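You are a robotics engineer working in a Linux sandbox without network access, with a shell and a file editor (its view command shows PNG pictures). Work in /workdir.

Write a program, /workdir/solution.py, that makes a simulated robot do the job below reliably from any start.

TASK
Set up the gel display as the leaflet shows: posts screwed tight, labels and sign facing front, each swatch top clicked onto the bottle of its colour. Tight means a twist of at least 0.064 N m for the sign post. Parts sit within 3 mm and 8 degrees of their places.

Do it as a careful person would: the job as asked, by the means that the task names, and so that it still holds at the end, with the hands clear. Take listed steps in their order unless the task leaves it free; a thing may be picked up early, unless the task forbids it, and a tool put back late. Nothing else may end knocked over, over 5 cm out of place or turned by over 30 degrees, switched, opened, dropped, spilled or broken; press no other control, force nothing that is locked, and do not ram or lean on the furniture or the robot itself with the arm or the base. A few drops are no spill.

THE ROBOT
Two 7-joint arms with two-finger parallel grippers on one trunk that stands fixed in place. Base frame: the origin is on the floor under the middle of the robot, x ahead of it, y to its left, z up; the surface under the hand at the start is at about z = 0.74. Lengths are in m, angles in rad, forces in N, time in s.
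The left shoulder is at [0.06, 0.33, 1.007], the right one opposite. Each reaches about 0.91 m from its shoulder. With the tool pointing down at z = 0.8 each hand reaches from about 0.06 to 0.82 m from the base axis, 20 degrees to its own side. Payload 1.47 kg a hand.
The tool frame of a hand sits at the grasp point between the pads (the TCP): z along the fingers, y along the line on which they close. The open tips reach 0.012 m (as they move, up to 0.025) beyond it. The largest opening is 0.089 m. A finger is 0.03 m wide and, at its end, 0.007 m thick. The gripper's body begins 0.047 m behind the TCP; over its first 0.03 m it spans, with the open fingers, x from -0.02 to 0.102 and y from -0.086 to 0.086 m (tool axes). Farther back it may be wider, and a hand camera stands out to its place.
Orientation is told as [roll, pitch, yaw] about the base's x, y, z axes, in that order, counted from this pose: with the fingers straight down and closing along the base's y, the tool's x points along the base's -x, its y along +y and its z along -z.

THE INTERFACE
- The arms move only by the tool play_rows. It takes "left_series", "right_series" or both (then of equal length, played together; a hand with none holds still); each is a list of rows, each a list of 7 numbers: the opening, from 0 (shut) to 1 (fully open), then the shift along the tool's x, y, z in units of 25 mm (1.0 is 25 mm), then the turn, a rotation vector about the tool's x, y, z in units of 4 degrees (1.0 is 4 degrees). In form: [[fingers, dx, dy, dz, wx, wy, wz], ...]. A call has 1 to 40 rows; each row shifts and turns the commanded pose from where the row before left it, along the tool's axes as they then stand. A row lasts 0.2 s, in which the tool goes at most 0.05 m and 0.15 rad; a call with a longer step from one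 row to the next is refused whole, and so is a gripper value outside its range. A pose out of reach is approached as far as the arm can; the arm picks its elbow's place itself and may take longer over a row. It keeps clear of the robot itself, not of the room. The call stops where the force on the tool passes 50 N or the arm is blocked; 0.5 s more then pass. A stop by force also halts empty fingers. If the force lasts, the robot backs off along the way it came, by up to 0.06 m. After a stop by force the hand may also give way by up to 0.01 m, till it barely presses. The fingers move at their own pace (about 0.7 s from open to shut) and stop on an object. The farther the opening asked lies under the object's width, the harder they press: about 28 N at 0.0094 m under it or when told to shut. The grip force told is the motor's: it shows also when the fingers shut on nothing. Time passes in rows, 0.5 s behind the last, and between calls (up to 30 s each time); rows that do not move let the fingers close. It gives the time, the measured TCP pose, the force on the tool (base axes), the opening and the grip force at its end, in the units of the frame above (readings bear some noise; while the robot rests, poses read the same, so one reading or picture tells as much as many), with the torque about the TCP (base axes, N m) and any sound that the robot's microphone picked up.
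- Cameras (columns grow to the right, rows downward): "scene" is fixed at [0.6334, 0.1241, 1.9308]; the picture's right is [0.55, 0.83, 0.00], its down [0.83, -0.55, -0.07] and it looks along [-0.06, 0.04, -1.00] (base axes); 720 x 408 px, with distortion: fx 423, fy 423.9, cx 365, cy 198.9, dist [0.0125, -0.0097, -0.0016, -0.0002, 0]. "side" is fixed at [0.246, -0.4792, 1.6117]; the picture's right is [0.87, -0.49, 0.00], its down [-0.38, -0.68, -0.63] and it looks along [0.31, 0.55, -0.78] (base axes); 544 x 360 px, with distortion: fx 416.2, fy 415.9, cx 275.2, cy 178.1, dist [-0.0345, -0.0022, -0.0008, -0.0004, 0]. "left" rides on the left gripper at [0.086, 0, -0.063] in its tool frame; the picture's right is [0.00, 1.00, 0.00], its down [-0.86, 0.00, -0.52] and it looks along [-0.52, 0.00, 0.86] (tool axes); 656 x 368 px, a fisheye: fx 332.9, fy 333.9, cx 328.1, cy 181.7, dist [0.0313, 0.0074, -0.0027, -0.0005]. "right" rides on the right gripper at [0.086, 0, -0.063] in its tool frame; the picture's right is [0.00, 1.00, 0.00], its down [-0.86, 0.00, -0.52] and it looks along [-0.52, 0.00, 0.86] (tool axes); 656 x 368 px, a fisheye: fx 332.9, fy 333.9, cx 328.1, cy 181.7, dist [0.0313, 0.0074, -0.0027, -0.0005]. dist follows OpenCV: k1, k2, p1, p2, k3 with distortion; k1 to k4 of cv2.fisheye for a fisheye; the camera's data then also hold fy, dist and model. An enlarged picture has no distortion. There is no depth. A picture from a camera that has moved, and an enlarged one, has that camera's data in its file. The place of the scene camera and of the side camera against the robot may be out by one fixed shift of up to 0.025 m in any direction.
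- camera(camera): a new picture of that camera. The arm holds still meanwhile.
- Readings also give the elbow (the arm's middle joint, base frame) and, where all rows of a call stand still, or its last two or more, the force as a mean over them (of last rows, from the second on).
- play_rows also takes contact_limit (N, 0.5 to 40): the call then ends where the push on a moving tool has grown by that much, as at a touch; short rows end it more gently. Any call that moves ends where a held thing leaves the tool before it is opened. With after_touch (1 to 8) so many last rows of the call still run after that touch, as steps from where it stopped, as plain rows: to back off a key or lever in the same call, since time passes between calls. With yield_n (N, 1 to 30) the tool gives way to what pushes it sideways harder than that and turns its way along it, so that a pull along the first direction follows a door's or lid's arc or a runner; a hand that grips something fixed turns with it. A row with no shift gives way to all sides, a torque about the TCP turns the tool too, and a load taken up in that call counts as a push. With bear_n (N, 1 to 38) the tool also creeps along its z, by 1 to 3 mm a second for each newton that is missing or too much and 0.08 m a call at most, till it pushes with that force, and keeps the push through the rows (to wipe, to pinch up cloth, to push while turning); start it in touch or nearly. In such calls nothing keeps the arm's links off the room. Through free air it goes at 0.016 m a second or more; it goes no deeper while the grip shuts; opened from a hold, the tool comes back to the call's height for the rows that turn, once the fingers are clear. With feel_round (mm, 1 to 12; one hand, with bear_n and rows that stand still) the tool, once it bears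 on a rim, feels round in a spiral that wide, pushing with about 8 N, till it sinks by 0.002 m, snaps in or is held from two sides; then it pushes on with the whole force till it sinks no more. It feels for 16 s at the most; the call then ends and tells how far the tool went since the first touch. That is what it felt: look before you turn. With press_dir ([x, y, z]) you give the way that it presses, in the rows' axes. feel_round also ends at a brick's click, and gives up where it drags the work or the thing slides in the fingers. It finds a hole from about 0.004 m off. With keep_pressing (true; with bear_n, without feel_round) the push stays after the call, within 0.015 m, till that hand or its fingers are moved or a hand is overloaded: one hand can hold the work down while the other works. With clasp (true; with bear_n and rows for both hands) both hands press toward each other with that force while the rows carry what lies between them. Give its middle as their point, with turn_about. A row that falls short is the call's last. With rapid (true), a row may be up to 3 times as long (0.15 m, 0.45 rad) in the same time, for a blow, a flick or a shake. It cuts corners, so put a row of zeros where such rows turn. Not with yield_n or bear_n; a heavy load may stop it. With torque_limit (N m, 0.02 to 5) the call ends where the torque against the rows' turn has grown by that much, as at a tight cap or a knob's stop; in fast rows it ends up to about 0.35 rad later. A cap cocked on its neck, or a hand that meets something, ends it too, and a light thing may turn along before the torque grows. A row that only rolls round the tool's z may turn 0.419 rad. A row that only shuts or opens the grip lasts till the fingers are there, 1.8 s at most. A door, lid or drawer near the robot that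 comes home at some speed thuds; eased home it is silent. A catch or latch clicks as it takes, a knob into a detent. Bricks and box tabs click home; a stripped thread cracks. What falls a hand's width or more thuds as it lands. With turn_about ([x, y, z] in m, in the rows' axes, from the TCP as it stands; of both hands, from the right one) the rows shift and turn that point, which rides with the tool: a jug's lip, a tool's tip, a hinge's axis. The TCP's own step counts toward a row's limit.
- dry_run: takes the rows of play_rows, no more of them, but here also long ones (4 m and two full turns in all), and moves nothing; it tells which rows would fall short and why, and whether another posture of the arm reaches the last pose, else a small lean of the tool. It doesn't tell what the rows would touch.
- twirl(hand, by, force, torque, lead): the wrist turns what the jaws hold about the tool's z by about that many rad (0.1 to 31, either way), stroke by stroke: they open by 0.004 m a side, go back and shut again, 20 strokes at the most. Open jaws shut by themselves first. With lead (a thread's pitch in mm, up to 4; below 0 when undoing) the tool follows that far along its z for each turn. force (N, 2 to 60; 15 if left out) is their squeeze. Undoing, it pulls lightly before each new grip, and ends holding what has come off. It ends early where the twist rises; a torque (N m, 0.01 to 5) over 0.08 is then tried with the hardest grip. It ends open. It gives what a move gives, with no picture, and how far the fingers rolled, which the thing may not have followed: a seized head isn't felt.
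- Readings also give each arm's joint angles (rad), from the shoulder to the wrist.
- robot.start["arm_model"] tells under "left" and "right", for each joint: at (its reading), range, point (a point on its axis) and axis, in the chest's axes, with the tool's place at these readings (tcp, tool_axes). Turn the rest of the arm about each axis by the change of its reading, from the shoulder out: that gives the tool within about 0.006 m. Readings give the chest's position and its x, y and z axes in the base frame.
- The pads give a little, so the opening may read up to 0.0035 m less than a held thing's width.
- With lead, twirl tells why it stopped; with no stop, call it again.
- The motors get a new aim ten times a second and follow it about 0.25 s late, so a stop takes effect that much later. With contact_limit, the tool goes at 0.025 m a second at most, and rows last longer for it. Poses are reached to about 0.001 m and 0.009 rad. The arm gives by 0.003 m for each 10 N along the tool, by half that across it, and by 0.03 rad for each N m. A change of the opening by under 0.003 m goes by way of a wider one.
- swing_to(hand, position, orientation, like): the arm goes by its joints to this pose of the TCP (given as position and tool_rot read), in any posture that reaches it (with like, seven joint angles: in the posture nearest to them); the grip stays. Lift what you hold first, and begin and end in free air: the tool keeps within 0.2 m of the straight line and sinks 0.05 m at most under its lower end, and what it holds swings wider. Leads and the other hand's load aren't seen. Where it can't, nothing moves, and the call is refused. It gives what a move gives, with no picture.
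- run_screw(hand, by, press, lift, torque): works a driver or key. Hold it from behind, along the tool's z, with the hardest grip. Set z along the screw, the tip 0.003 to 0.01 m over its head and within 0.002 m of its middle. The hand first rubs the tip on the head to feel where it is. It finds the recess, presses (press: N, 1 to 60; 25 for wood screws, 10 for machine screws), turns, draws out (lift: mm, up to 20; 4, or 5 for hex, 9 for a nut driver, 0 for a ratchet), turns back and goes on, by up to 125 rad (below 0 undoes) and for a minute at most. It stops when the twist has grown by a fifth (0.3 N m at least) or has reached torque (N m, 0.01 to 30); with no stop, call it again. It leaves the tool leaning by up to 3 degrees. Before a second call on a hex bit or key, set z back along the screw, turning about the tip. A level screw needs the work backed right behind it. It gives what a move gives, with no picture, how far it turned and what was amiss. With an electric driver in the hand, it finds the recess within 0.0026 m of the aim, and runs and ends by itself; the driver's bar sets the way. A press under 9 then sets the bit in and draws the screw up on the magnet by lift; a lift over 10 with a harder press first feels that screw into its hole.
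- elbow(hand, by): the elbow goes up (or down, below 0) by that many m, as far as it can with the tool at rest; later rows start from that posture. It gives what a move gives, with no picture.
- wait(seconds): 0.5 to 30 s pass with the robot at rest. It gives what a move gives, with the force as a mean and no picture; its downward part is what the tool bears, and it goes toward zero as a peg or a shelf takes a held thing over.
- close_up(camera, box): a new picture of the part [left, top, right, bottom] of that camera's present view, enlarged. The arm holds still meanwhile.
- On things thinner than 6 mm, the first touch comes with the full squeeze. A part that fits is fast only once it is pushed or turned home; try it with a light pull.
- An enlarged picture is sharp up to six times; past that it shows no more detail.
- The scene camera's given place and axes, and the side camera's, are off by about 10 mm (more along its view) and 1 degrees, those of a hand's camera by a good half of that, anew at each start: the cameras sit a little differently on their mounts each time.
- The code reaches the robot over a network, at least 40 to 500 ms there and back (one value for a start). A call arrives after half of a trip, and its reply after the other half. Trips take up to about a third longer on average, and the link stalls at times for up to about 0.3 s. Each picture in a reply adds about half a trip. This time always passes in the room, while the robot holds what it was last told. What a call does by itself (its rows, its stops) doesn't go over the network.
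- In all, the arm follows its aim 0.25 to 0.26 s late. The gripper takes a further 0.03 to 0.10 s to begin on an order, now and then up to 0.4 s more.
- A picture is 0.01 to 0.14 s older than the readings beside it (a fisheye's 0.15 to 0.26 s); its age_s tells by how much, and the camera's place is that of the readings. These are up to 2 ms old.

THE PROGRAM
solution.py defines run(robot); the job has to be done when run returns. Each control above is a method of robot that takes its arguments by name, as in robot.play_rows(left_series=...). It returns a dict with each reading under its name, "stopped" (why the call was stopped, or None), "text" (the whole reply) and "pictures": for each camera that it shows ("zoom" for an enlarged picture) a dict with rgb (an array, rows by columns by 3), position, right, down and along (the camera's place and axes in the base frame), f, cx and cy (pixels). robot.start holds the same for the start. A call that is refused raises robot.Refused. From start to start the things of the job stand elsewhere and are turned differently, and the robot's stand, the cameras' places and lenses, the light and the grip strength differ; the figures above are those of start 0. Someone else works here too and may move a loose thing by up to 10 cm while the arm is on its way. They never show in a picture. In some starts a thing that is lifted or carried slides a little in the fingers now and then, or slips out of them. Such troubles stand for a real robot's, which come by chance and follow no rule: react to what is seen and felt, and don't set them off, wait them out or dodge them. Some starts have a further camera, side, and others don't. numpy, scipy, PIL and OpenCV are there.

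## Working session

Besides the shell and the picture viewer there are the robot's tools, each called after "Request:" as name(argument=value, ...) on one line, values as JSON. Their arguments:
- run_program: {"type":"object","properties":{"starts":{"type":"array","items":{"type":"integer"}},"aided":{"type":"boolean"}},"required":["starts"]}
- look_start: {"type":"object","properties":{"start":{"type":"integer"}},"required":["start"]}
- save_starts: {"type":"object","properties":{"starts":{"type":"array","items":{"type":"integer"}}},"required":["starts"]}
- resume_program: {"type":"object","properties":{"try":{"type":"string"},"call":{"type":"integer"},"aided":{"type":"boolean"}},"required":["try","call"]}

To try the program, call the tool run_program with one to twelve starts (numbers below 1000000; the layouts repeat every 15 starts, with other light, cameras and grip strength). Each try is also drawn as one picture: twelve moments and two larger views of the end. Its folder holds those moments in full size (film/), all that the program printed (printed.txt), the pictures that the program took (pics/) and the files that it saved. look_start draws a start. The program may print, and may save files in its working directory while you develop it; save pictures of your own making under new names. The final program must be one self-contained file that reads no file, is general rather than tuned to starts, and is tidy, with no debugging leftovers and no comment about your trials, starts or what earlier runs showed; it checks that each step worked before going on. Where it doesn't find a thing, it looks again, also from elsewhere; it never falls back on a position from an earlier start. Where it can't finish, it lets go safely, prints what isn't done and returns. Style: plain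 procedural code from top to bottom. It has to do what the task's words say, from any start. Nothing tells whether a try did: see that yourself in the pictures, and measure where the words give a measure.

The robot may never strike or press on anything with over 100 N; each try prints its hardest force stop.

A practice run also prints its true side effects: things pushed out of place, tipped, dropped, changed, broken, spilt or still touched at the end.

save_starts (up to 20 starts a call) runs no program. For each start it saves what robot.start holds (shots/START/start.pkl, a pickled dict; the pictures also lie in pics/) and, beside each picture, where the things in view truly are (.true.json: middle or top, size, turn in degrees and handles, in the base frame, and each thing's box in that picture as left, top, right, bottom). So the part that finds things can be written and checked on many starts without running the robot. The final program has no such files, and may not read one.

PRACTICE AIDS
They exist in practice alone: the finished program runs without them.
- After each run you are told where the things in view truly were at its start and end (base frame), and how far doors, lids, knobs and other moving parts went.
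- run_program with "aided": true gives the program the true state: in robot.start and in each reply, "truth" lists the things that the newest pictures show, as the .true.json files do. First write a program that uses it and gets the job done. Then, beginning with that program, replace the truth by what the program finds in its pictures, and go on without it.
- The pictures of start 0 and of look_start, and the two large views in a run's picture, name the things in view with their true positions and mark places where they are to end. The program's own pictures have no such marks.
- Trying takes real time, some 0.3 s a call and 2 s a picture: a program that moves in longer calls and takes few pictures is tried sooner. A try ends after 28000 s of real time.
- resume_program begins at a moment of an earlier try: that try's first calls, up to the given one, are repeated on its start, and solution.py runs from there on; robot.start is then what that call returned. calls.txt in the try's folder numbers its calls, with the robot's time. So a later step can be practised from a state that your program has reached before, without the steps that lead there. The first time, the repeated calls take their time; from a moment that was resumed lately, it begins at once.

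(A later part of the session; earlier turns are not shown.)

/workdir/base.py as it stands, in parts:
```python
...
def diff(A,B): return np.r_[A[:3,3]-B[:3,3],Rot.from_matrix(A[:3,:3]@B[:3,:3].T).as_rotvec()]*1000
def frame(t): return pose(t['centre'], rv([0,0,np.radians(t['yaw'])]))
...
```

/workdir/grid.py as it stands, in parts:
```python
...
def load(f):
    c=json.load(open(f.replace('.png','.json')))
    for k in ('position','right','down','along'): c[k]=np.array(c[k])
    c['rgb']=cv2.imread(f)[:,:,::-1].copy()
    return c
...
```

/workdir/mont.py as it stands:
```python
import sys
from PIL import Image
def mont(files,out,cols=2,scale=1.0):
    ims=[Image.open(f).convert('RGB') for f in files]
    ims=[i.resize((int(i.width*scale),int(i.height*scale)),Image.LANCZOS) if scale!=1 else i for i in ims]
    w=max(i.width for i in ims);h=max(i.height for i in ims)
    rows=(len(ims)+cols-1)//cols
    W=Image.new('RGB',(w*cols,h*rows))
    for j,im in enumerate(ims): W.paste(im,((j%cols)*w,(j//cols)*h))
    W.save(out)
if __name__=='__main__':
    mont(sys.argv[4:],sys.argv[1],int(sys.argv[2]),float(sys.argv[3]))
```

View /workdir/pics/m.png

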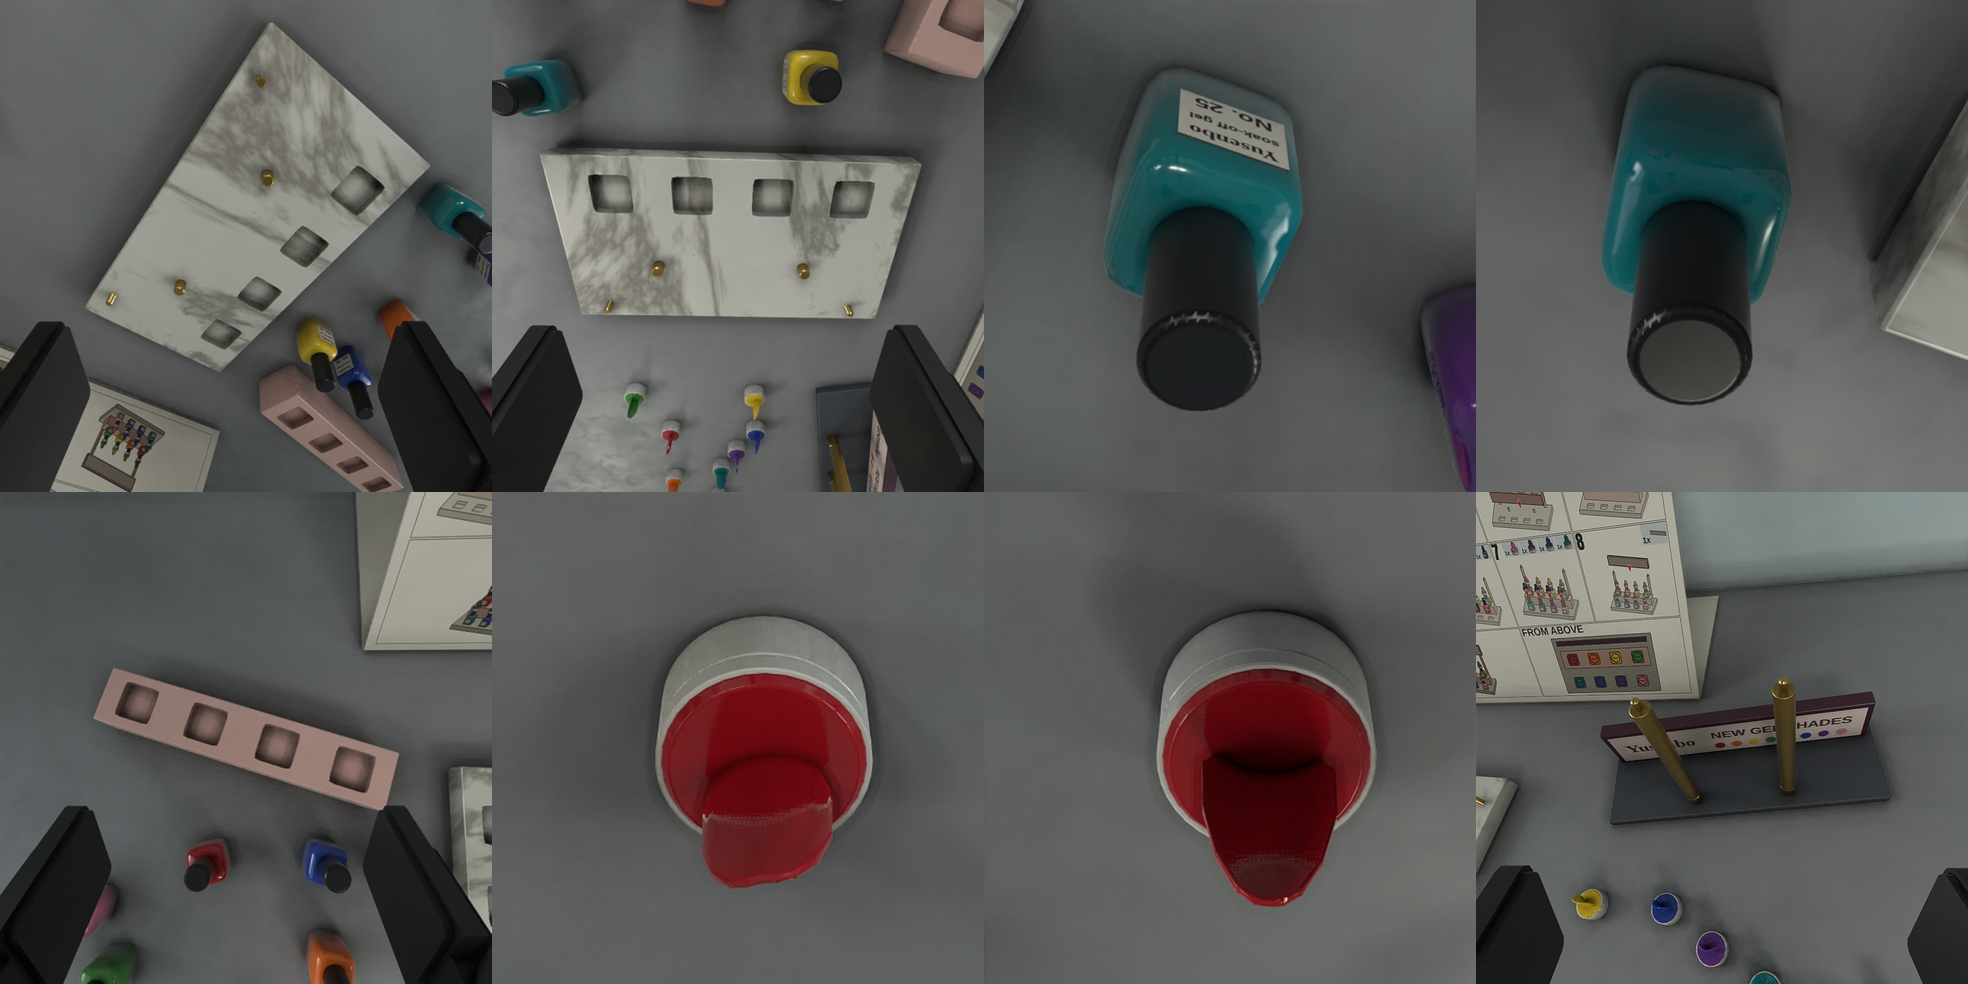

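```bash
cd /workdir; python3 - <<'E'
import glob
from mont import mont
f=sorted(glob.glob('runs/006_start1/pics/*zoom.png'))
g=sorted(glob.glob('runs/009_start13/pics/*zoom.png'))+sorted(glob.glob('runs/010_start13/pics/*zoom.png'))
print([x[-22:] for x in g])
mont([f[i] for i in (15,17,18,19,9)]+g,'pics/m.png',5,0.6)
E
python3 - <<'E'
import json,glob
for f in sorted(glob.glob('/workdir/runs/006_start1/pics/*.true.json'))[-8:]:
    print(f[-22:],[t['name'] for t in json.load(open(f))['things']])
E
```

```text
['rt13/pics/013_zoom.png', 'rt13/pics/015_zoom.png', 'rt13/pics/019_zoom.png', 'rt13/pics/020_zoom.png', 'rt13/pics/022_zoom.png', 'rt13/pics/025_zoom.png', 'rt13/pics/028_zoom.png', 'rt13/pics/031_zoom.png', 'rt13/pics/008_zoom.png', 'rt13/pics/011_zoom.png', 'rt13/pics/015_zoom.png', 'rt13/pics/026_zoom.png', 'rt13/pics/030_zoom.png', 'rt13/pics/041_zoom.png', 'rt13/pics/045_zoom.png']
```

View /workdir/pics/m.png

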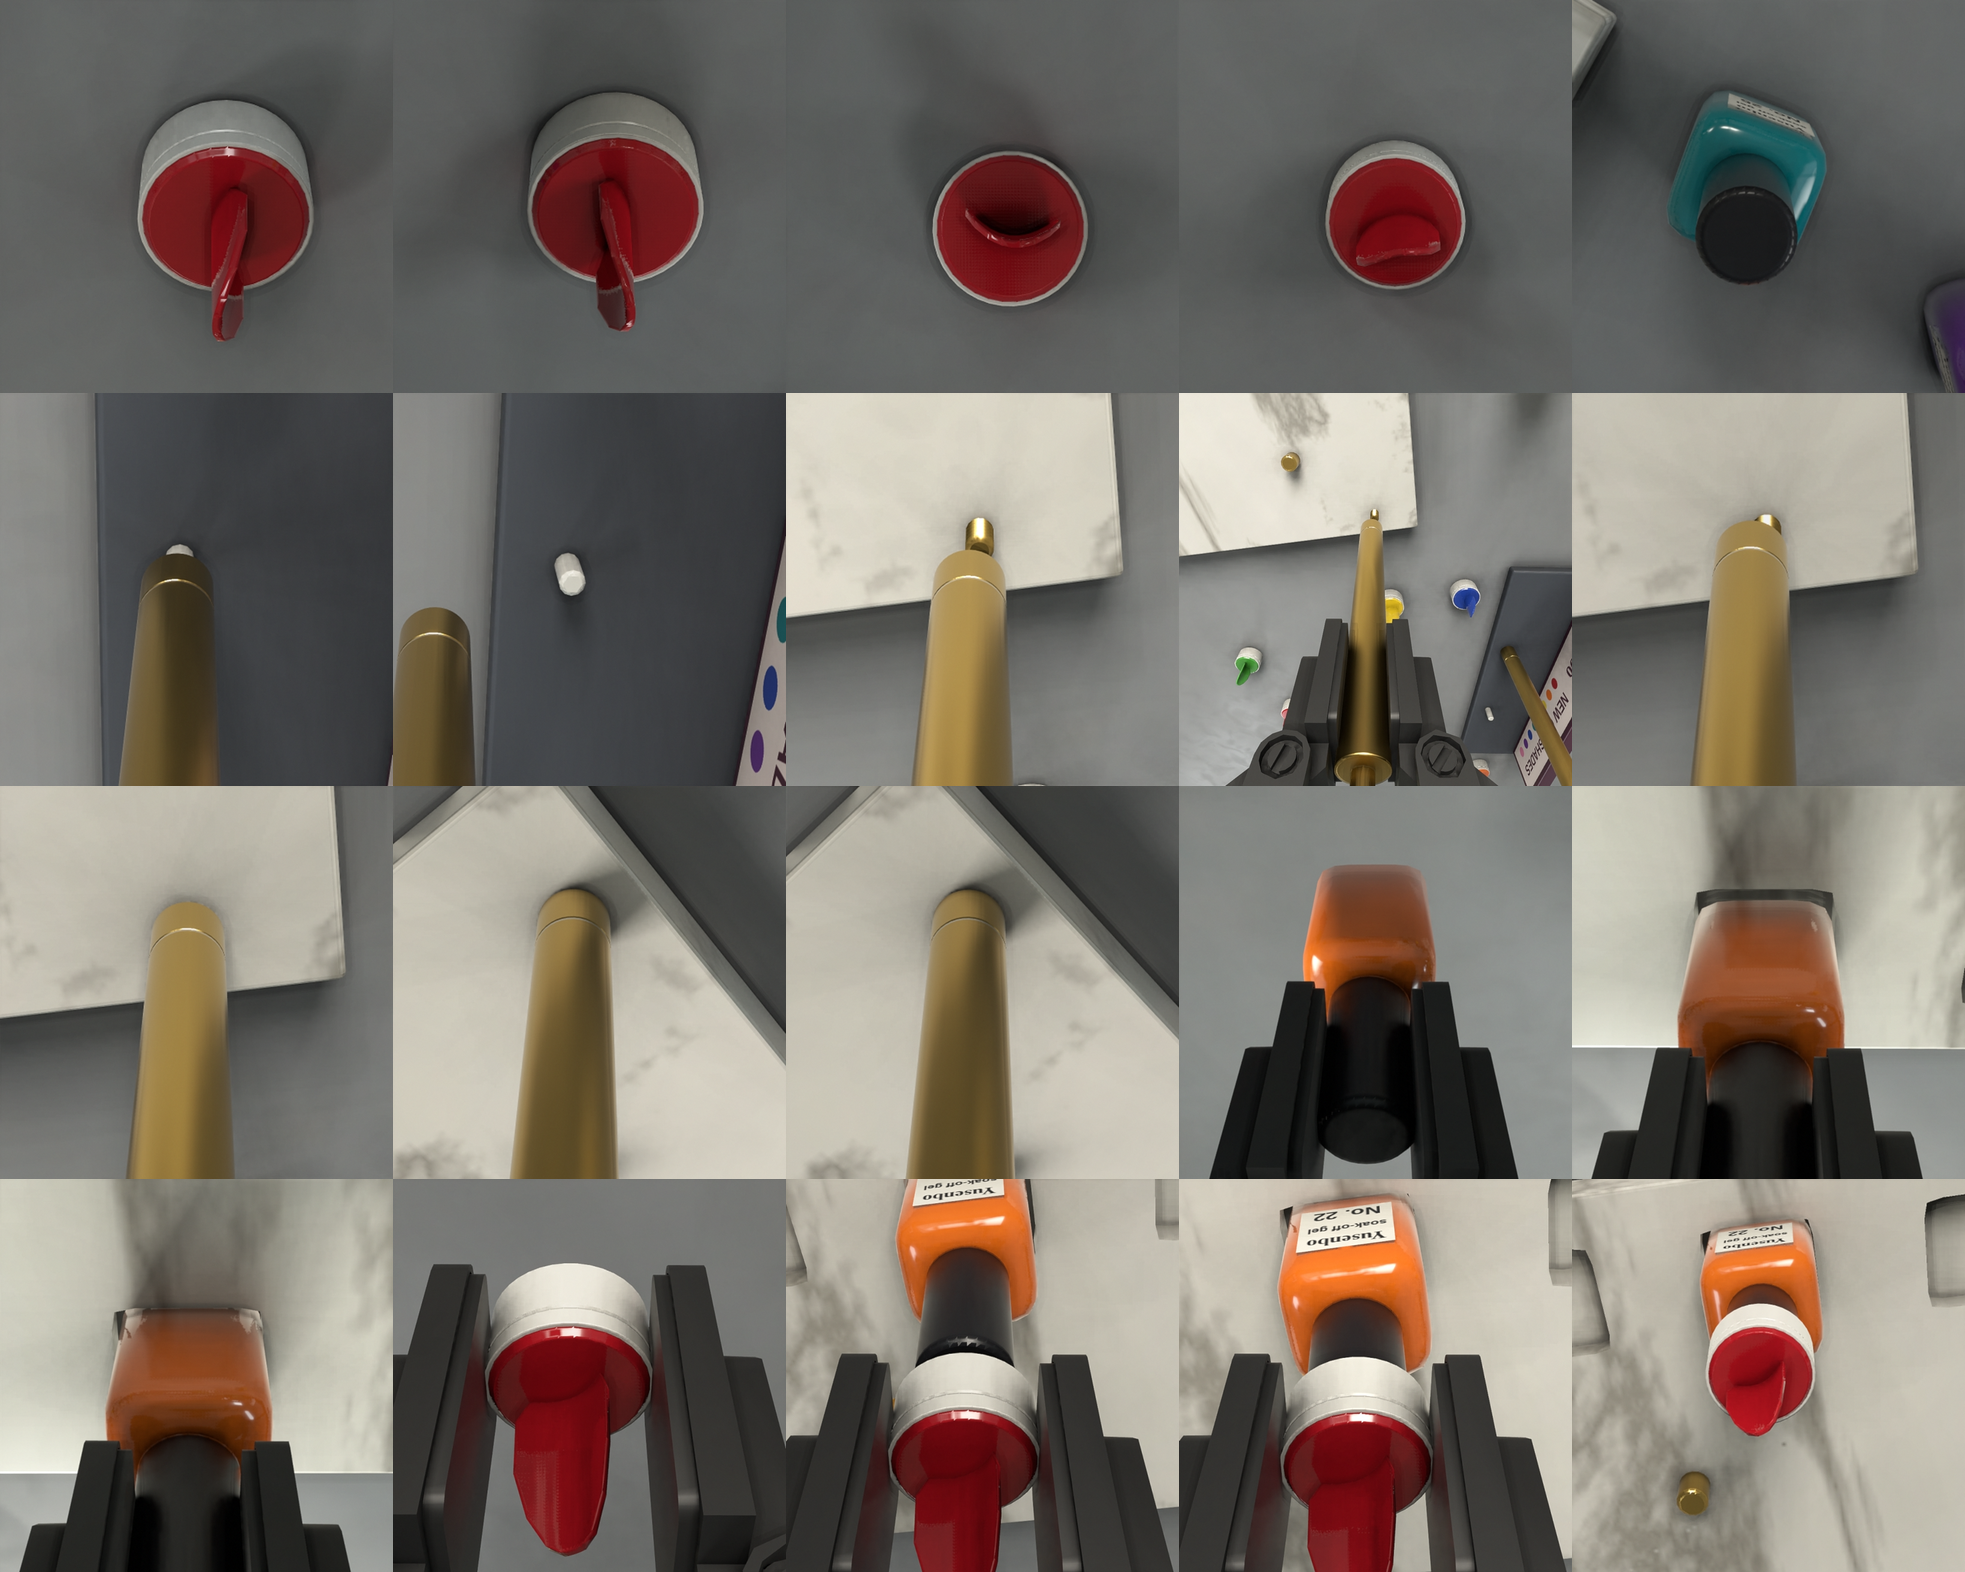

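```bash
cd /workdir
cat runs/006_start1/pics/004_zoom.json; echo; cat e5.py | head -40; grep -o "'name': '[a-z ]*', 'centre': [^]]*\], 'size': [^]]*\], 'yaw': [-0-9.]*" runs/006_start1/printed.txt | head; python3 - <<'E'
import json
for t in json.load(open('/workdir/shots/1/pics/000_scene.true.json'))['things']: print(t['name'],t['centre'],t['yaw'])
E
ls runs/006_start1
```

```text
{"position": [0.5509, 0.1122, 1.0163], "right": [-0.5614, 0.8276, 0.0028], "down": [0.71, 0.4799, 0.5152], "along": [0.425, 0.2913, -0.8571], "f": 466.9, "cx": 330.0, "cy": 327.2, "age_s": 0.214}
def run(robot):
    note(robot.start)
    P=frame(thing(robot.start,'display plinth'))
    peg=(P@[0.062,0.019,0,1])[:3]
    travel(robot,'left',tool([peg[0],peg[1],0.9],1.57),0.3)
    go(robot,'left',tool([peg[0],peg[1],0.791],1.57),0.3,0.02)
    rel(robot,'left',[0,0,0],0,hold=3,tag='grip')
    for i in range(6): r=rel(robot,'left',[-0.015,0,0],0,0.005,tag='pull')
    rel(robot,'left',[0,0,0],0.3,hold=3,tag='open')
    r=rel(robot,'left',[0,0,0.15],0.3)
    print(thing(robot.camera(camera='scene'),'display plinth'))
display plinth [0.68, 0.199, 0.757] 178.0
display sign [0.868, -0.134, 0.777] -82.0
display riser [0.844, 0.455, 0.761] -107.0
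red gel bottle [0.74, 0.48, 0.776] -75.0
orange gel bottle [0.667, 0.383, 0.776] -98.0
yellow gel bottle [0.732, 0.328, 0.776] -91.0
green gel bottle [0.649, 0.559, 0.776] -87.0
teal gel bottle [0.558, 0.322, 0.776] -82.0
blue gel bottle [0.742, 0.386, 0.776] -12.0
purple gel bottle [0.567, 0.399, 0.776] 44.0
pink gel bottle [0.699, 0.582, 0.776] -100.0
sign post [0.806, -0.097, 0.829] -82.0
sign post [0.819, -0.186, 0.829] -82.0
red swatch top [0.597, -0.083, 0.758] -96.0
orange swatch top [0.59, -0.201, 0.758] 157.0
yellow swatch top [0.703, -0.016, 0.758] -112.0
calls.txt
film
film.png
pics
printed.txt
solution.py
```

```bash
cd /workdir; cat > s1_geom.py <<'E'
"""Sets up the gel display: posts, riser, back bottles and tops, front bottles and tops, sign.

Lengths are in m and angles in rad. A pose is a 4 x 4 matrix in the base frame. A part's own
frame has its origin in the middle of its foot, z up and its front toward -y.
"""
import itertools

import cv2
import numpy as np
from scipy.optimize import linear_sum_assignment
from scipy.spatial import ConvexHull
from scipy.spatial.transform import Rotation

MM = 0.001
UP = np.array([0.0, 0.0, 1.0])
TABLE_Z = 0.74

# ---------------------------------------------------------------- poses


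def pose(position=(0, 0, 0), turn=(0, 0, 0)):
    T = np.eye(4)
    T[:3, :3] = cv2.Rodrigues(np.array(turn, float))[0]
    T[:3, 3] = position
    return T


def standing(x, y, yaw=0.0, z=TABLE_Z):
    return pose((x, y, z), (0, 0, yaw))


def inv(T):
    return np.linalg.inv(T)


def apply(T, points):
    return np.asarray(points, float) @ T[:3, :3].T + T[:3, 3]


def shifted(T, by):
    return pose(by) @ T


def turn_of(T):
    return Rotation.from_matrix(T[:3, :3]).as_rotvec()


def yaw_of(T):
    return np.arctan2(T[1, 0], T[0, 0])


def lean_of(T):
    return np.arccos(min(1.0, abs(T[2, 2])))


def norm(v):
    return np.linalg.norm(v, axis=-1)


def unit(v):
    return v / norm(v)[..., None]


def wrap(angle):
    return (angle + np.pi) % (2 * np.pi) - np.pi


# ---------------------------------------------------------------- shapes (given in mm)


def ring(a, b, r, z, at=(0, 0)):
    """A level rectangle with half sides a and b and corner radius r."""
    t = (np.arange(4)[:, None] + np.linspace(0, 1, 9 if r > 4 else 4 if r else 1)) * np.pi / 2
    x = np.array([[1], [-1], [-1], [1]]) * (a - r) + r * np.cos(t) + at[0]
    y = np.array([[1], [1], [-1], [-1]]) * (b - r) + r * np.sin(t) + at[1]
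    return np.c_[x.ravel(), y.ravel(), np.full(x.size, z)] * MM


def circle(r, z, at=(0, 0)):
    return ring(r, r, r, z, at)


def panel(x0, x1, z0, z1, y):
    """An upright rectangle that faces the front."""
    return np.array([[x0, y, z0], [x1, y, z0], [x1, y, z1], [x0, y, z1]]) * MM


def solid(cue, *rings):
    """A convex body. The cue tells how it stands out from what lies behind it."""
    hull = ConvexHull(np.vstack(rings))
    corners = hull.points[hull.vertices]
    middle = (corners.max(0) + corners.min(0)) / 2
    return {'cue': cue, 'corners': corners, 'planes': np.unique(hull.equations.round(6), axis=0),
            'middle': middle, 'radius': norm(corners - middle).max()}


def rod(cue, r, z0, z1, at=(0, 0)):
    return solid(cue, circle(r, z0, at), circle(r, z1, at))


def block(cue, x, y, z):
    return solid(cue, np.array(list(itertools.product(x, y, z))) * MM)


def mark(cue, outline):
    """A flat outline on a face, counter-clockwise as seen from outside."""
    normal = np.cross(outline, np.roll(outline, -1, 0)).sum(0)
    return {'cue': cue, 'outline': outline, 'normal': unit(normal)}


SLOTS_X = (-93, -31, 31, 93)
FRONT_Y, BACK_Y = -45, 19
PEGS = ((-62, BACK_Y), (62, BACK_Y))
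STUDS = ((-108, 62), (108, 62))

SHAPES = {
    'plinth': {
        'solids': [solid('any', ring(140, 76, 0, 0), ring(140, 76, 0, 22))]
        + [rod('colour', 5, 22, 34, at) for at in PEGS] + [rod('colour', 3, 22, 33, at) for at in STUDS],
        'marks': [mark('light', ring(140, 76, 0, 22))]
        + [mark('any', ring(15.5, 15.5, 3, 22, (x, FRONT_Y))) for x in SLOTS_X]},
    'riser': {
        'solids': [solid('colour', ring(125, 24, 0, 0), ring(125, 24, 0, 42))],
        'marks': [mark('any', ring(125, 24, 0, 42))] + [mark('any', ring(15.5, 15.5, 3, 42, (x, 0))) for x in SLOTS_X]},
    'bottle': {
        'solids': [solid('colour', ring(15, 15, 5, 0), ring(15, 15, 5, 38), ring(12, 12, 5, 42)),
                   solid('dark', circle(9, 42), circle(9, 71), circle(8, 72))],
        'marks': [mark('light', panel(-10, 10, 10, 30, -15))]},
    'top': {
        'solids': [rod('light', 12, 0, 14)],
        'marks': [mark('colour', circle(11.3, 14))]},
    'post': {
        'solids': [rod('colour', 7, 0, 150), rod('colour', 3, 150, 159)],
        'marks': []},
    'sign': {
        'solids': [solid('any', ring(128, 7, 0, 0), ring(128, 7, 0, 55))],
        'marks': [mark('light', panel(-124, 124, 4, 51, -7))]},
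}
E
cat > s2_vision.py <<'E'

# ---------------------------------------------------------------- measuring in pictures


def camera_pose(picture):
    U, _, V = np.linalg.svd(np.c_[picture['right'], picture['down'], picture['along']])
    T = pose(picture['position'])
    T[:3, :3] = U @ V
    return T


def pixels(view, points):
    """Where points, given in the camera's frame, lie in an enlarged picture."""
    return points[..., :2] / np.maximum(points[..., 2:], 0.005) * view['f'] + view['centre']


def project(view, points):
    return pixels(view, apply(inv(view['pose']), points))


def inside(view, uv, margin=2):
    size = np.array(view['rgb'].shape[1::-1])
    return ((uv > margin) & (uv < size - 1 - margin)).all(-1)


def sample(image, uv):
    flat = uv.reshape(-1, 2).astype(np.float32)
    grid = np.resize(flat, (-(-len(flat) // 512), 512, 2))
    values = cv2.remap(image, grid, None, cv2.INTER_LINEAR, borderMode=cv2.BORDER_REPLICATE)
    return values.reshape(-1, *image.shape[2:])[:len(flat)].reshape(*uv.shape[:-1], *image.shape[2:])


def hidden(eye, points, bodies, grow=0.0):
    """Which points lie behind or in one of the bodies, each a solid and its pose."""
    out = np.zeros(len(points), bool)
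    for body, T in bodies:
        back = inv(T)
        start, ray = apply(back, eye), (points - eye) @ back[:3, :3].T
        near = norm(np.cross(unit(ray), body['middle'] - start)) < body['radius'] + max(grow, 0)
        if near.any():
            gap = body['planes'][:, :3] @ start + body['planes'][:, 3] - grow
            rate = ray[near] @ body['planes'][:, :3].T + 1e-12
            enter = np.where(rate < 0, -gap / rate, 0).max(1)
            leave = np.where(rate > 0, -gap / rate, 1).min(1)
            out[near] |= np.maximum(enter, 0) < np.minimum(leave, 1)
    return out


def edges(shape, view, T, screens):
    """Points along the visible edges of a shape whose pose in the camera's frame is T.

    Gives the points in the shape's frame, the outward normals in the picture and the cues.
    """
    loops = []
    for body in shape['solids']:
        corners = body['corners']
        if body['cue'] and apply(T, corners)[:, 2].min() > 0.005:
            order = cv2.convexHull(pixels(view, apply(T, corners)).astype(np.float32), returnPoints=False)
            loops.append((corners[order[:, 0]], body['cue']))
    for flat in shape['marks']:
        seen = apply(T, flat['outline'])
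        if unit(seen.mean(0)) @ T[:3, :3] @ flat['normal'] < -0.15 and seen[:, 2].min() > 0.005:
            loops.append((flat['outline'], flat['cue']))
    points, normals, cues = [np.zeros((0, 3))], [np.zeros((0, 2))], []
    for loop, cue in loops:
        loop = np.vstack([loop, loop[:1]])
        uv = pixels(view, apply(T, loop))
        side = np.diff(uv, axis=0)
        way = np.r_[0, np.cumsum(norm(side))]
        at = np.linspace(0, way[-1], int(np.clip(way[-1] / 5, 8, 400)), endpoint=False) + 0.5
        sense = np.sign((uv[:-1, 0] * side[:, 1] - uv[:-1, 1] * side[:, 0]).sum())
        along = side[np.searchsorted(way, at).clip(1, len(side)) - 1]
        points.append(np.stack([np.interp(at, way, c) for c in loop.T], 1))
        normals.append(unit(along[:, ::-1] + 1e-9) * [sense, -sense])
        cues += [cue] * len(at)
    points, normals, cues = np.vstack(points), np.vstack(normals), np.array(cues)
    seen = apply(T, points)
    keep = inside(view, pixels(view, seen), 4)
    keep &= ~hidden(np.zeros(3), seen, [(body, T) for body in shape['solids']], -0.3 * MM)
    keep &= ~hidden(np.zeros(3), seen, [(body, inv(view['pose']) @ at) for body, at in screens], 0.3 * MM)
    return points[keep], normals[keep], cues[keep]


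def edge_strengths(view, uv, normals, cues, step):
    """For each edge point, how strong an edge lies at each of 33 steps along its normal."""
    image = cv2.GaussianBlur(view['rgb'], (0, 0), max(0.7, 0.6 * step))
    across = np.arange(-17, 18)[None, :, None] * step * normals[:, None]
    along = normals[:, None, ::-1] * [1, -1]
    colour = np.mean([sample(image, uv[:, None] + across + k * along) for k in (-1.7, 0, 1.7)], 0)
    drop = colour[:, :-2] - colour[:, 2:]
    chroma = colour.max(2) - colour.min(2)
    light = colour.min(2)
    kinds = {'any': norm(drop) / 1.7, 'colour': chroma[:, :-2] - chroma[:, 2:],
             'light': light[:, :-2] - light[:, 2:], 'dark': -drop.min(2)}
    strength = np.select([(cues == cue)[:, None] for cue in kinds], list(kinds.values()))
    return np.maximum(strength, 0) / (colour[:, 1:-1].max(2) + 0.08) / min(step, 1.5)


def align(shape, views, place, spread, reach, screens=()):
    """Finds the numbers p that lay a shape's edges on those of the pictures.

    place(p, view) is the shape's pose in that view's camera frame, spread is how far each
    number may lie from zero, and reach is how far the edges are looked for at first.
    Gives p and the share of the visible edges that were found.
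    """
    spread = np.array(spread, float)
    p, steps, share = np.zeros(len(spread)), np.arange(-16, 17), 0.0
    for width in list(np.geomspace(reach, 0.8 * MM, 2 + int(np.log2(reach / MM)))) + [0.8 * MM]:
        slopes, strengths = [], []
        for view in views:
            T = place(p, view)
            points, normals, cues = edges(shape, view, T, list(screens) + view['screens'])
            if len(points) < 12:
                continue
            uv = pixels(view, apply(T, points))
            step = max(0.4, width * view['f'] / np.median(apply(T, points)[:, 2]) / 12)
            moves = [pixels(view, apply(place(p + d, view), points)) - uv for d in np.eye(len(p)) * 1e-5]
            slopes.append(np.stack([(move * normals).sum(1) for move in moves], 1) / 1e-5 / step)
            strengths.append(edge_strengths(view, uv, normals, cues, step))
        if not slopes:
            return p, 0.0
        slope, strength = np.vstack(slopes), np.vstack(strengths) ** 2
        change = np.zeros(len(p))
        for blur in np.geomspace(8, 2.5, 10):
            weight = strength * np.exp(-0.5 * ((steps - (slope @ change)[:, None]) / blur) ** 2)
            total = weight.sum(1) + 1e-12
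            trust = total / (total + 0.02) / blur ** 2
            stiffness = slope.T @ (slope * trust[:, None]) + np.diag(spread ** -2)
            change = np.linalg.solve(stiffness, slope.T @ (trust * (weight @ steps) / total) - p / spread ** 2)
        p = p + change
        close = np.abs(steps - (slope @ change)[:, None]) < 5
        share = np.mean((strength * close).max(1) > np.maximum(0.04 ** 2, 0.3 * strength.max(1)))
    return p, share


def refine(kind, views, T, spread, reach, screens=()):
    """Refines a part's pose. The spread is that of its shifts and turns along its own axes."""
    free = np.flatnonzero(spread)
    middle = pose(SHAPES[kind]['solids'][0]['middle'])

    def moved(p):
        return T @ middle @ pose(*np.bincount(free, p, 6).reshape(2, 3)) @ inv(middle)

    p, share = align(SHAPES[kind], views, lambda p, view: inv(view['pose']) @ moved(p),
                     np.array(spread)[free], reach, screens)
    return moved(p), share
E
cat > dev.py <<'E'
import json,glob,pickle,time,sys,os
for _f in ('s1_geom.py','s2_vision.py'): exec(open('/workdir/'+_f).read())
np.set_printoptions(precision=3, suppress=True, linewidth=170)
def loadv(f,E=np.eye(4)):
    c=json.load(open(f.replace('.png','.json')))
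    rgb=cv2.imread(f)[:,:,::-1].astype(np.float32)/255
    T=camera_pose(c)
    return dict(rgb=rgb,f=c['f'],centre=np.array([c['cx'],c['cy']]),pose=T@E,given=T,screens=[],file=f)
def overlay(view,items,scale=1,gamma=0.7,screens=()):
    im=(255*np.clip(view['rgb'],0,1)**gamma).astype(np.uint8)
    im=cv2.resize(im,None,fx=scale,fy=scale,interpolation=cv2.INTER_CUBIC)
    for kind,T in items:
        Tc=inv(view['pose'])@T
        pts,n,c=edges(SHAPES[kind] if isinstance(kind,str) else kind,view,Tc,list(screens)+view['screens'])
        for u,v in (pixels(view,apply(Tc,pts))+0.5)*scale-0.5:
            cv2.circle(im,(int(round(u*16)),int(round(v*16))),12,(0,255,0),-1,cv2.LINE_AA,4)
    return im
def save(ims,cols=3,out='/workdir/pics/m.png',scale=1):
    ims=[i if i.dtype==np.uint8 else (255*np.clip(i,0,1)).astype(np.uint8) for i in ims]
    if scale!=1: ims=[cv2.resize(i,None,fx=scale,fy=scale,interpolation=cv2.INTER_AREA) for i in ims]
    h=max(i.shape[0] for i in ims);w=max(i.shape[1] for i in ims);cols=min(cols,len(ims))
    W=np.zeros((h*-(-len(ims)//cols),w*cols,3),np.uint8)
    for j,i in enumerate(ims): W[j//cols*h:j//cols*h+i.shape[0],j%cols*w:j%cols*w+i.shape[1]]=i
    cv2.imwrite(out,W[...,::-1])
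E
cat > t1.py <<'E'
from dev import *
fs=sorted(glob.glob('runs/006_start1/pics/*zoom.png'))
V=[loadv(f) for f in fs[:5]]
T0=standing(0.68,0.199,np.radians(178))
t=time.time()
def place(p,v): return inv(v['given']@pose(p[:3],p[3:6]))@T0@standing(p[6],p[7],p[8],0)
p,s=align(SHAPES['plinth'],V,place,[.006]*3+[.012]*3+[.02,.02,.1],0.015)
print(p*1000,s,time.time()-t)
T=T0@standing(p[6],p[7],p[8],0);print(T[:3,3],np.degrees(yaw_of(T)))
for v in V:
    v['pose']=v['given']@pose(p[:3],p[3:6])
    T1,s=refine('plinth',[v],T,[.01,.01,0,0,0,.1],0.004);print((T1[:3,3]-T[:3,3])*1000,np.degrees(yaw_of(inv(T)@T1)),s)
save([overlay(v,[('plinth',T)],1.5) for v in V[:4]],2)
E
python3 t1.py
```

```text
[ 3.018  3.7    4.505  7.662 11.154 -4.164  0.995  1.124  3.451] 0.9897330595482546 0.299724817276001
[0.679 0.198 0.74 ] 178.19771814979697
[-0.115 -0.193  0.   ] -0.012244026134573522 0.9874125874125874
[0.038 0.156 0.   ] -0.014128630419653867 0.9873417721518988
[0.166 0.025 0.   ] 0.025661214962987282 0.9864130434782609
[-0.069 -0.027  0.   ] -0.02183832553414193 0.9932523616734144
[0.072 0.146 0.   ] 0.023711073546329346 0.9861660079051383
```

View /workdir/pics/m.png

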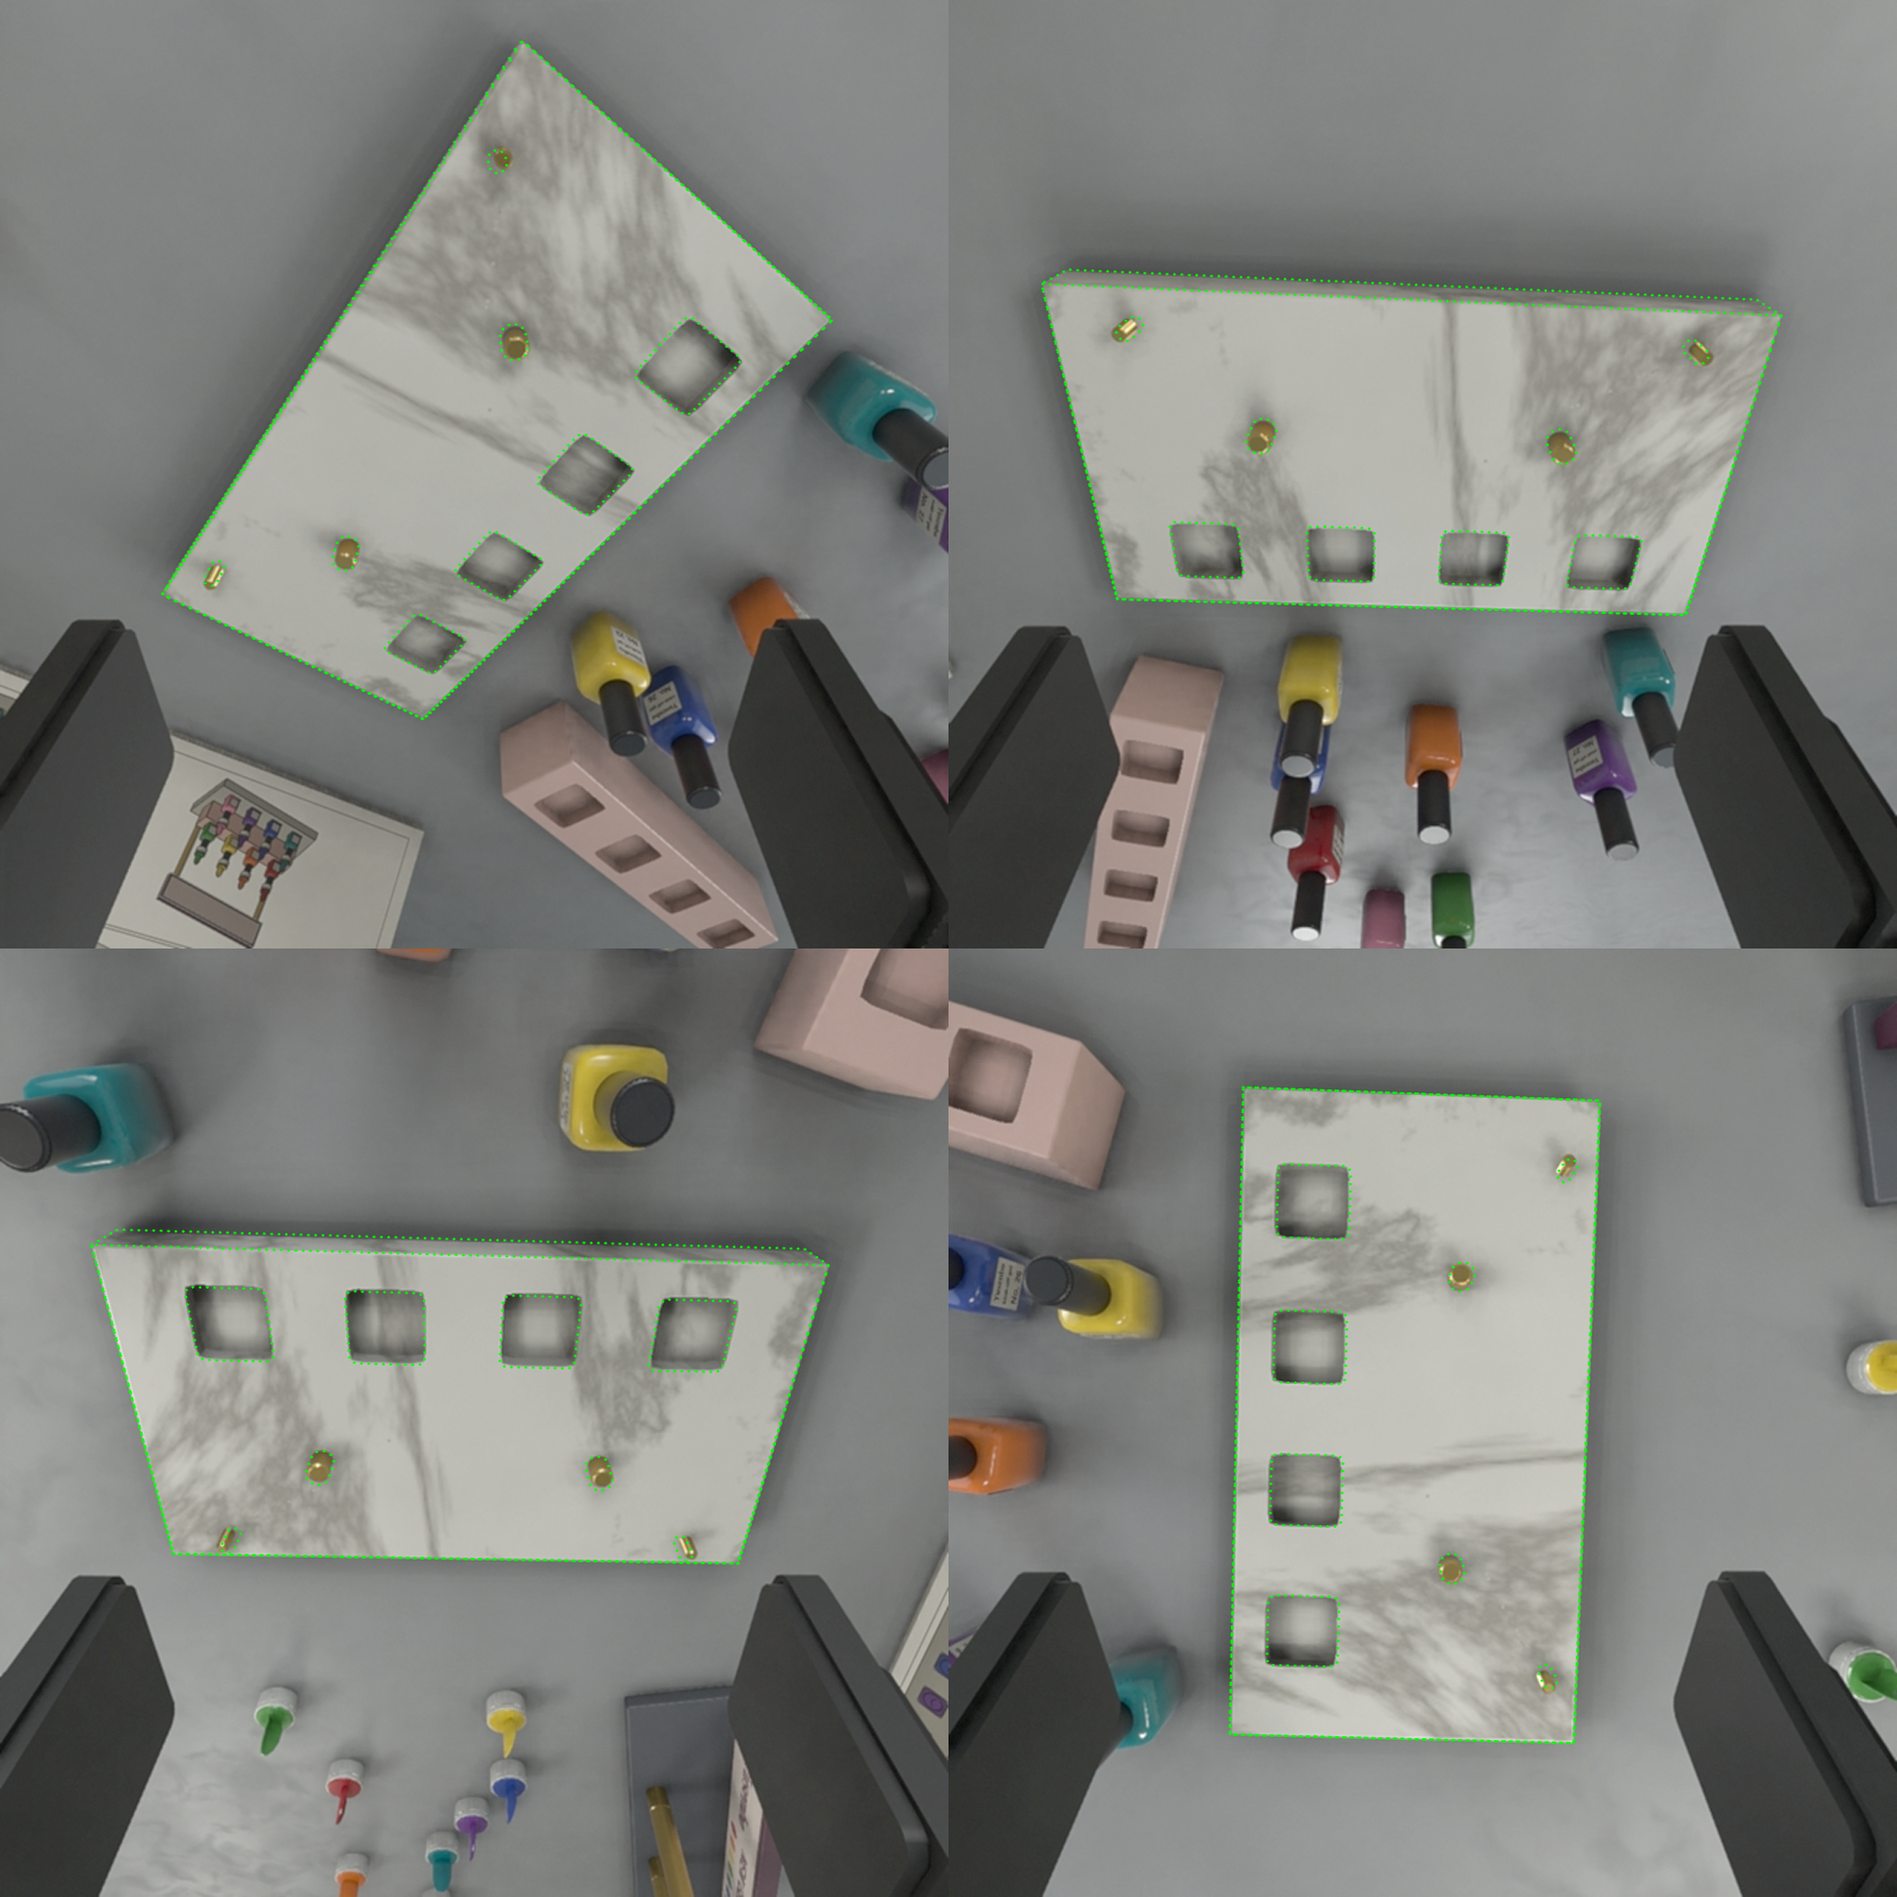

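```bash
cd /workdir; df -h . | tail -1; du -sh runs; cat > t2.py <<'E'
from dev import *
DOWN=np.diag([-1.,1,-1])
for i in range(0,15,2):
    s=pickle.load(open(f'shots/{i}/start.pkl','rb'))
    for h in ('left','right'):
        T=pose(s[h+'_position']);T[:3,:3]=Rotation.from_euler('xyz',s[h+'_tool_rot']).as_matrix()@DOWN
        c=s['pictures'][h];M=inv(T)@camera_pose(c)
        print(i,h,M[:3,3]*1000,turn_of(M),c['f'],c['cx'],c['cy'],c['rgb'].shape,np.round(s['chest position'],4),s['arm_model'][h]['point'][0])
print({k:(v if k!='rgb' else v.dtype) for k,v in c.items()})
print(set(t['foot_top_z'][0] for i in range(15) for t in json.load(open(f'shots/{i}/pics/000_scene.true.json'))['things']))
print(set((t['name'].split()[-1],)+tuple(t['size']) for i in range(15) for t in json.load(open(f'shots/{i}/pics/000_scene.true.json'))['things']))
E
python3 t2.py; tail -5 runs/013_start9/calls.txt | cut -c1-200
```

```text
/dev/vda        252G  1.5G   80G   2% /
94M	runs
0 left [ 85.8   0.4 -62.8] [-0.426 -0.423  1.528] 332.9 328.1 181.7 (368, 656, 3) [-0.     0.     1.007] [0.06, 0.33, 0.0]
0 right [ 85.5  -0.1 -63.4] [-0.426 -0.424  1.529] 332.9 328.1 181.7 (368, 656, 3) [-0.     0.     1.007] [0.06, -0.33, 0.0]
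2 left [ 86.3   0.4 -62.8] [-0.428 -0.425  1.528] 332.9 328.1 181.7 (368, 656, 3) [-0.     0.     1.007] [0.06, 0.33, 0.0]
2 right [ 85.675   0.528 -63.371] [-0.427 -0.425  1.527] 332.9 328.1 181.7 (368, 656, 3) [-0.     0.     1.007] [0.06, -0.33, 0.0]
4 left [ 85.9  -0.2 -62.8] [-0.427 -0.426  1.528] 332.9 328.1 181.7 (368, 656, 3) [ 0.    -0.     1.007] [0.06, 0.33, 0.0]
4 right [ 86.4  -0.8 -63.3] [-0.427 -0.425  1.528] 332.9 328.1 181.7 (368, 656, 3) [ 0.    -0.     1.007] [0.06, -0.33, 0.0]
6 left [ 86.199  -0.672 -62.7  ] [-0.426 -0.425  1.526] 332.9 328.1 181.7 (368, 656, 3) [-0.    -0.     1.007] [0.06, 0.33, 0.0]
6 right [ 86.7  -0.5 -63.5] [-0.426 -0.426  1.528] 332.9 328.1 181.7 (368, 656, 3) [-0.    -0.     1.007] [0.06, -0.33, 0.0]
8 left [ 85.874   0.526 -62.971] [-0.425 -0.425  1.527] 332.9 328.1 181.7 (368, 656, 3) [ 0.    -0.     1.007] [0.06, 0.33, 0.0]
8 right [ 85.7   0.9 -63.3] [-0.426 -0.425  1.529] 332.9 328.1 181.7 (368, 656, 3) [ 0.    -0.     1.007] [0.06, -0.33, 0.0]
10 left [ 86.5   0.3 -62.7] [-0.424 -0.425  1.531] 332.9 328.1 181.7 (368, 656, 3) [-0.    -0.     1.007] [0.06, 0.33, 0.0]
10 right [ 86.8   0.7 -62.9] [-0.425 -0.426  1.53 ] 332.9 328.1 181.7 (368, 656, 3) [-0.    -0.     1.007] [0.06, -0.33, 0.0]
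12 left [ 86.4   0.2 -62.9] [-0.425 -0.426  1.528] 332.9 328.1 181.7 (368, 656, 3) [-0.     0.     1.007] [0.06, 0.33, 0.0]
12 right [ 85.938   0.528 -63.286] [-0.425 -0.426  1.526] 332.9 328.1 181.7 (368, 656, 3) [-0.     0.     1.007] [0.06, -0.33, 0.0]
14 left [ 85.9  -0.1 -62.8] [-0.426 -0.425  1.529] 332.9 328.1 181.7 (368, 656, 3) [0.    0.    1.007] [0.06, 0.33, 0.0]
14 right [ 86.   -0.6 -63.1] [-0.426 -0.425  1.529] 332.9 328.1 181.7 (368, 656, 3) [0.    0.    1.007] [0.06, -0.33, 0.0]
{'position': array([ 0.289, -0.112,  1.158]), 'right': array([0.001, 1.   , 0.001]), 'down': array([ 0.856, -0.001,  0.517]), 'along': array([ 0.517,  0.   , -0.856]), 'f': 332.9, 'cx': 328.1, 'cy': 181.7, 'fy': 333.9, 'dist': array([ 0.031,  0.007, -0.003, -0.001]), 'model': 'fisheye', 'age_s': 0.229, 'rgb': dtype('uint8')}
{0.74, 0.75}
{('bottle', 0.03, 0.03, 0.072), ('plinth', 0.28, 0.152, 0.034), ('sign', 0.256, 0.014, 0.055), ('riser', 0.25, 0.048, 0.042), ('post', 0.014, 0.014, 0.159), ('top', 0.024, 0.024, 0.036)}
26 43.2 s play_rows
27 43.4 s camera
28 45.7 s play_rows
29 45.9 s camera
30 46.1 s close_up
```

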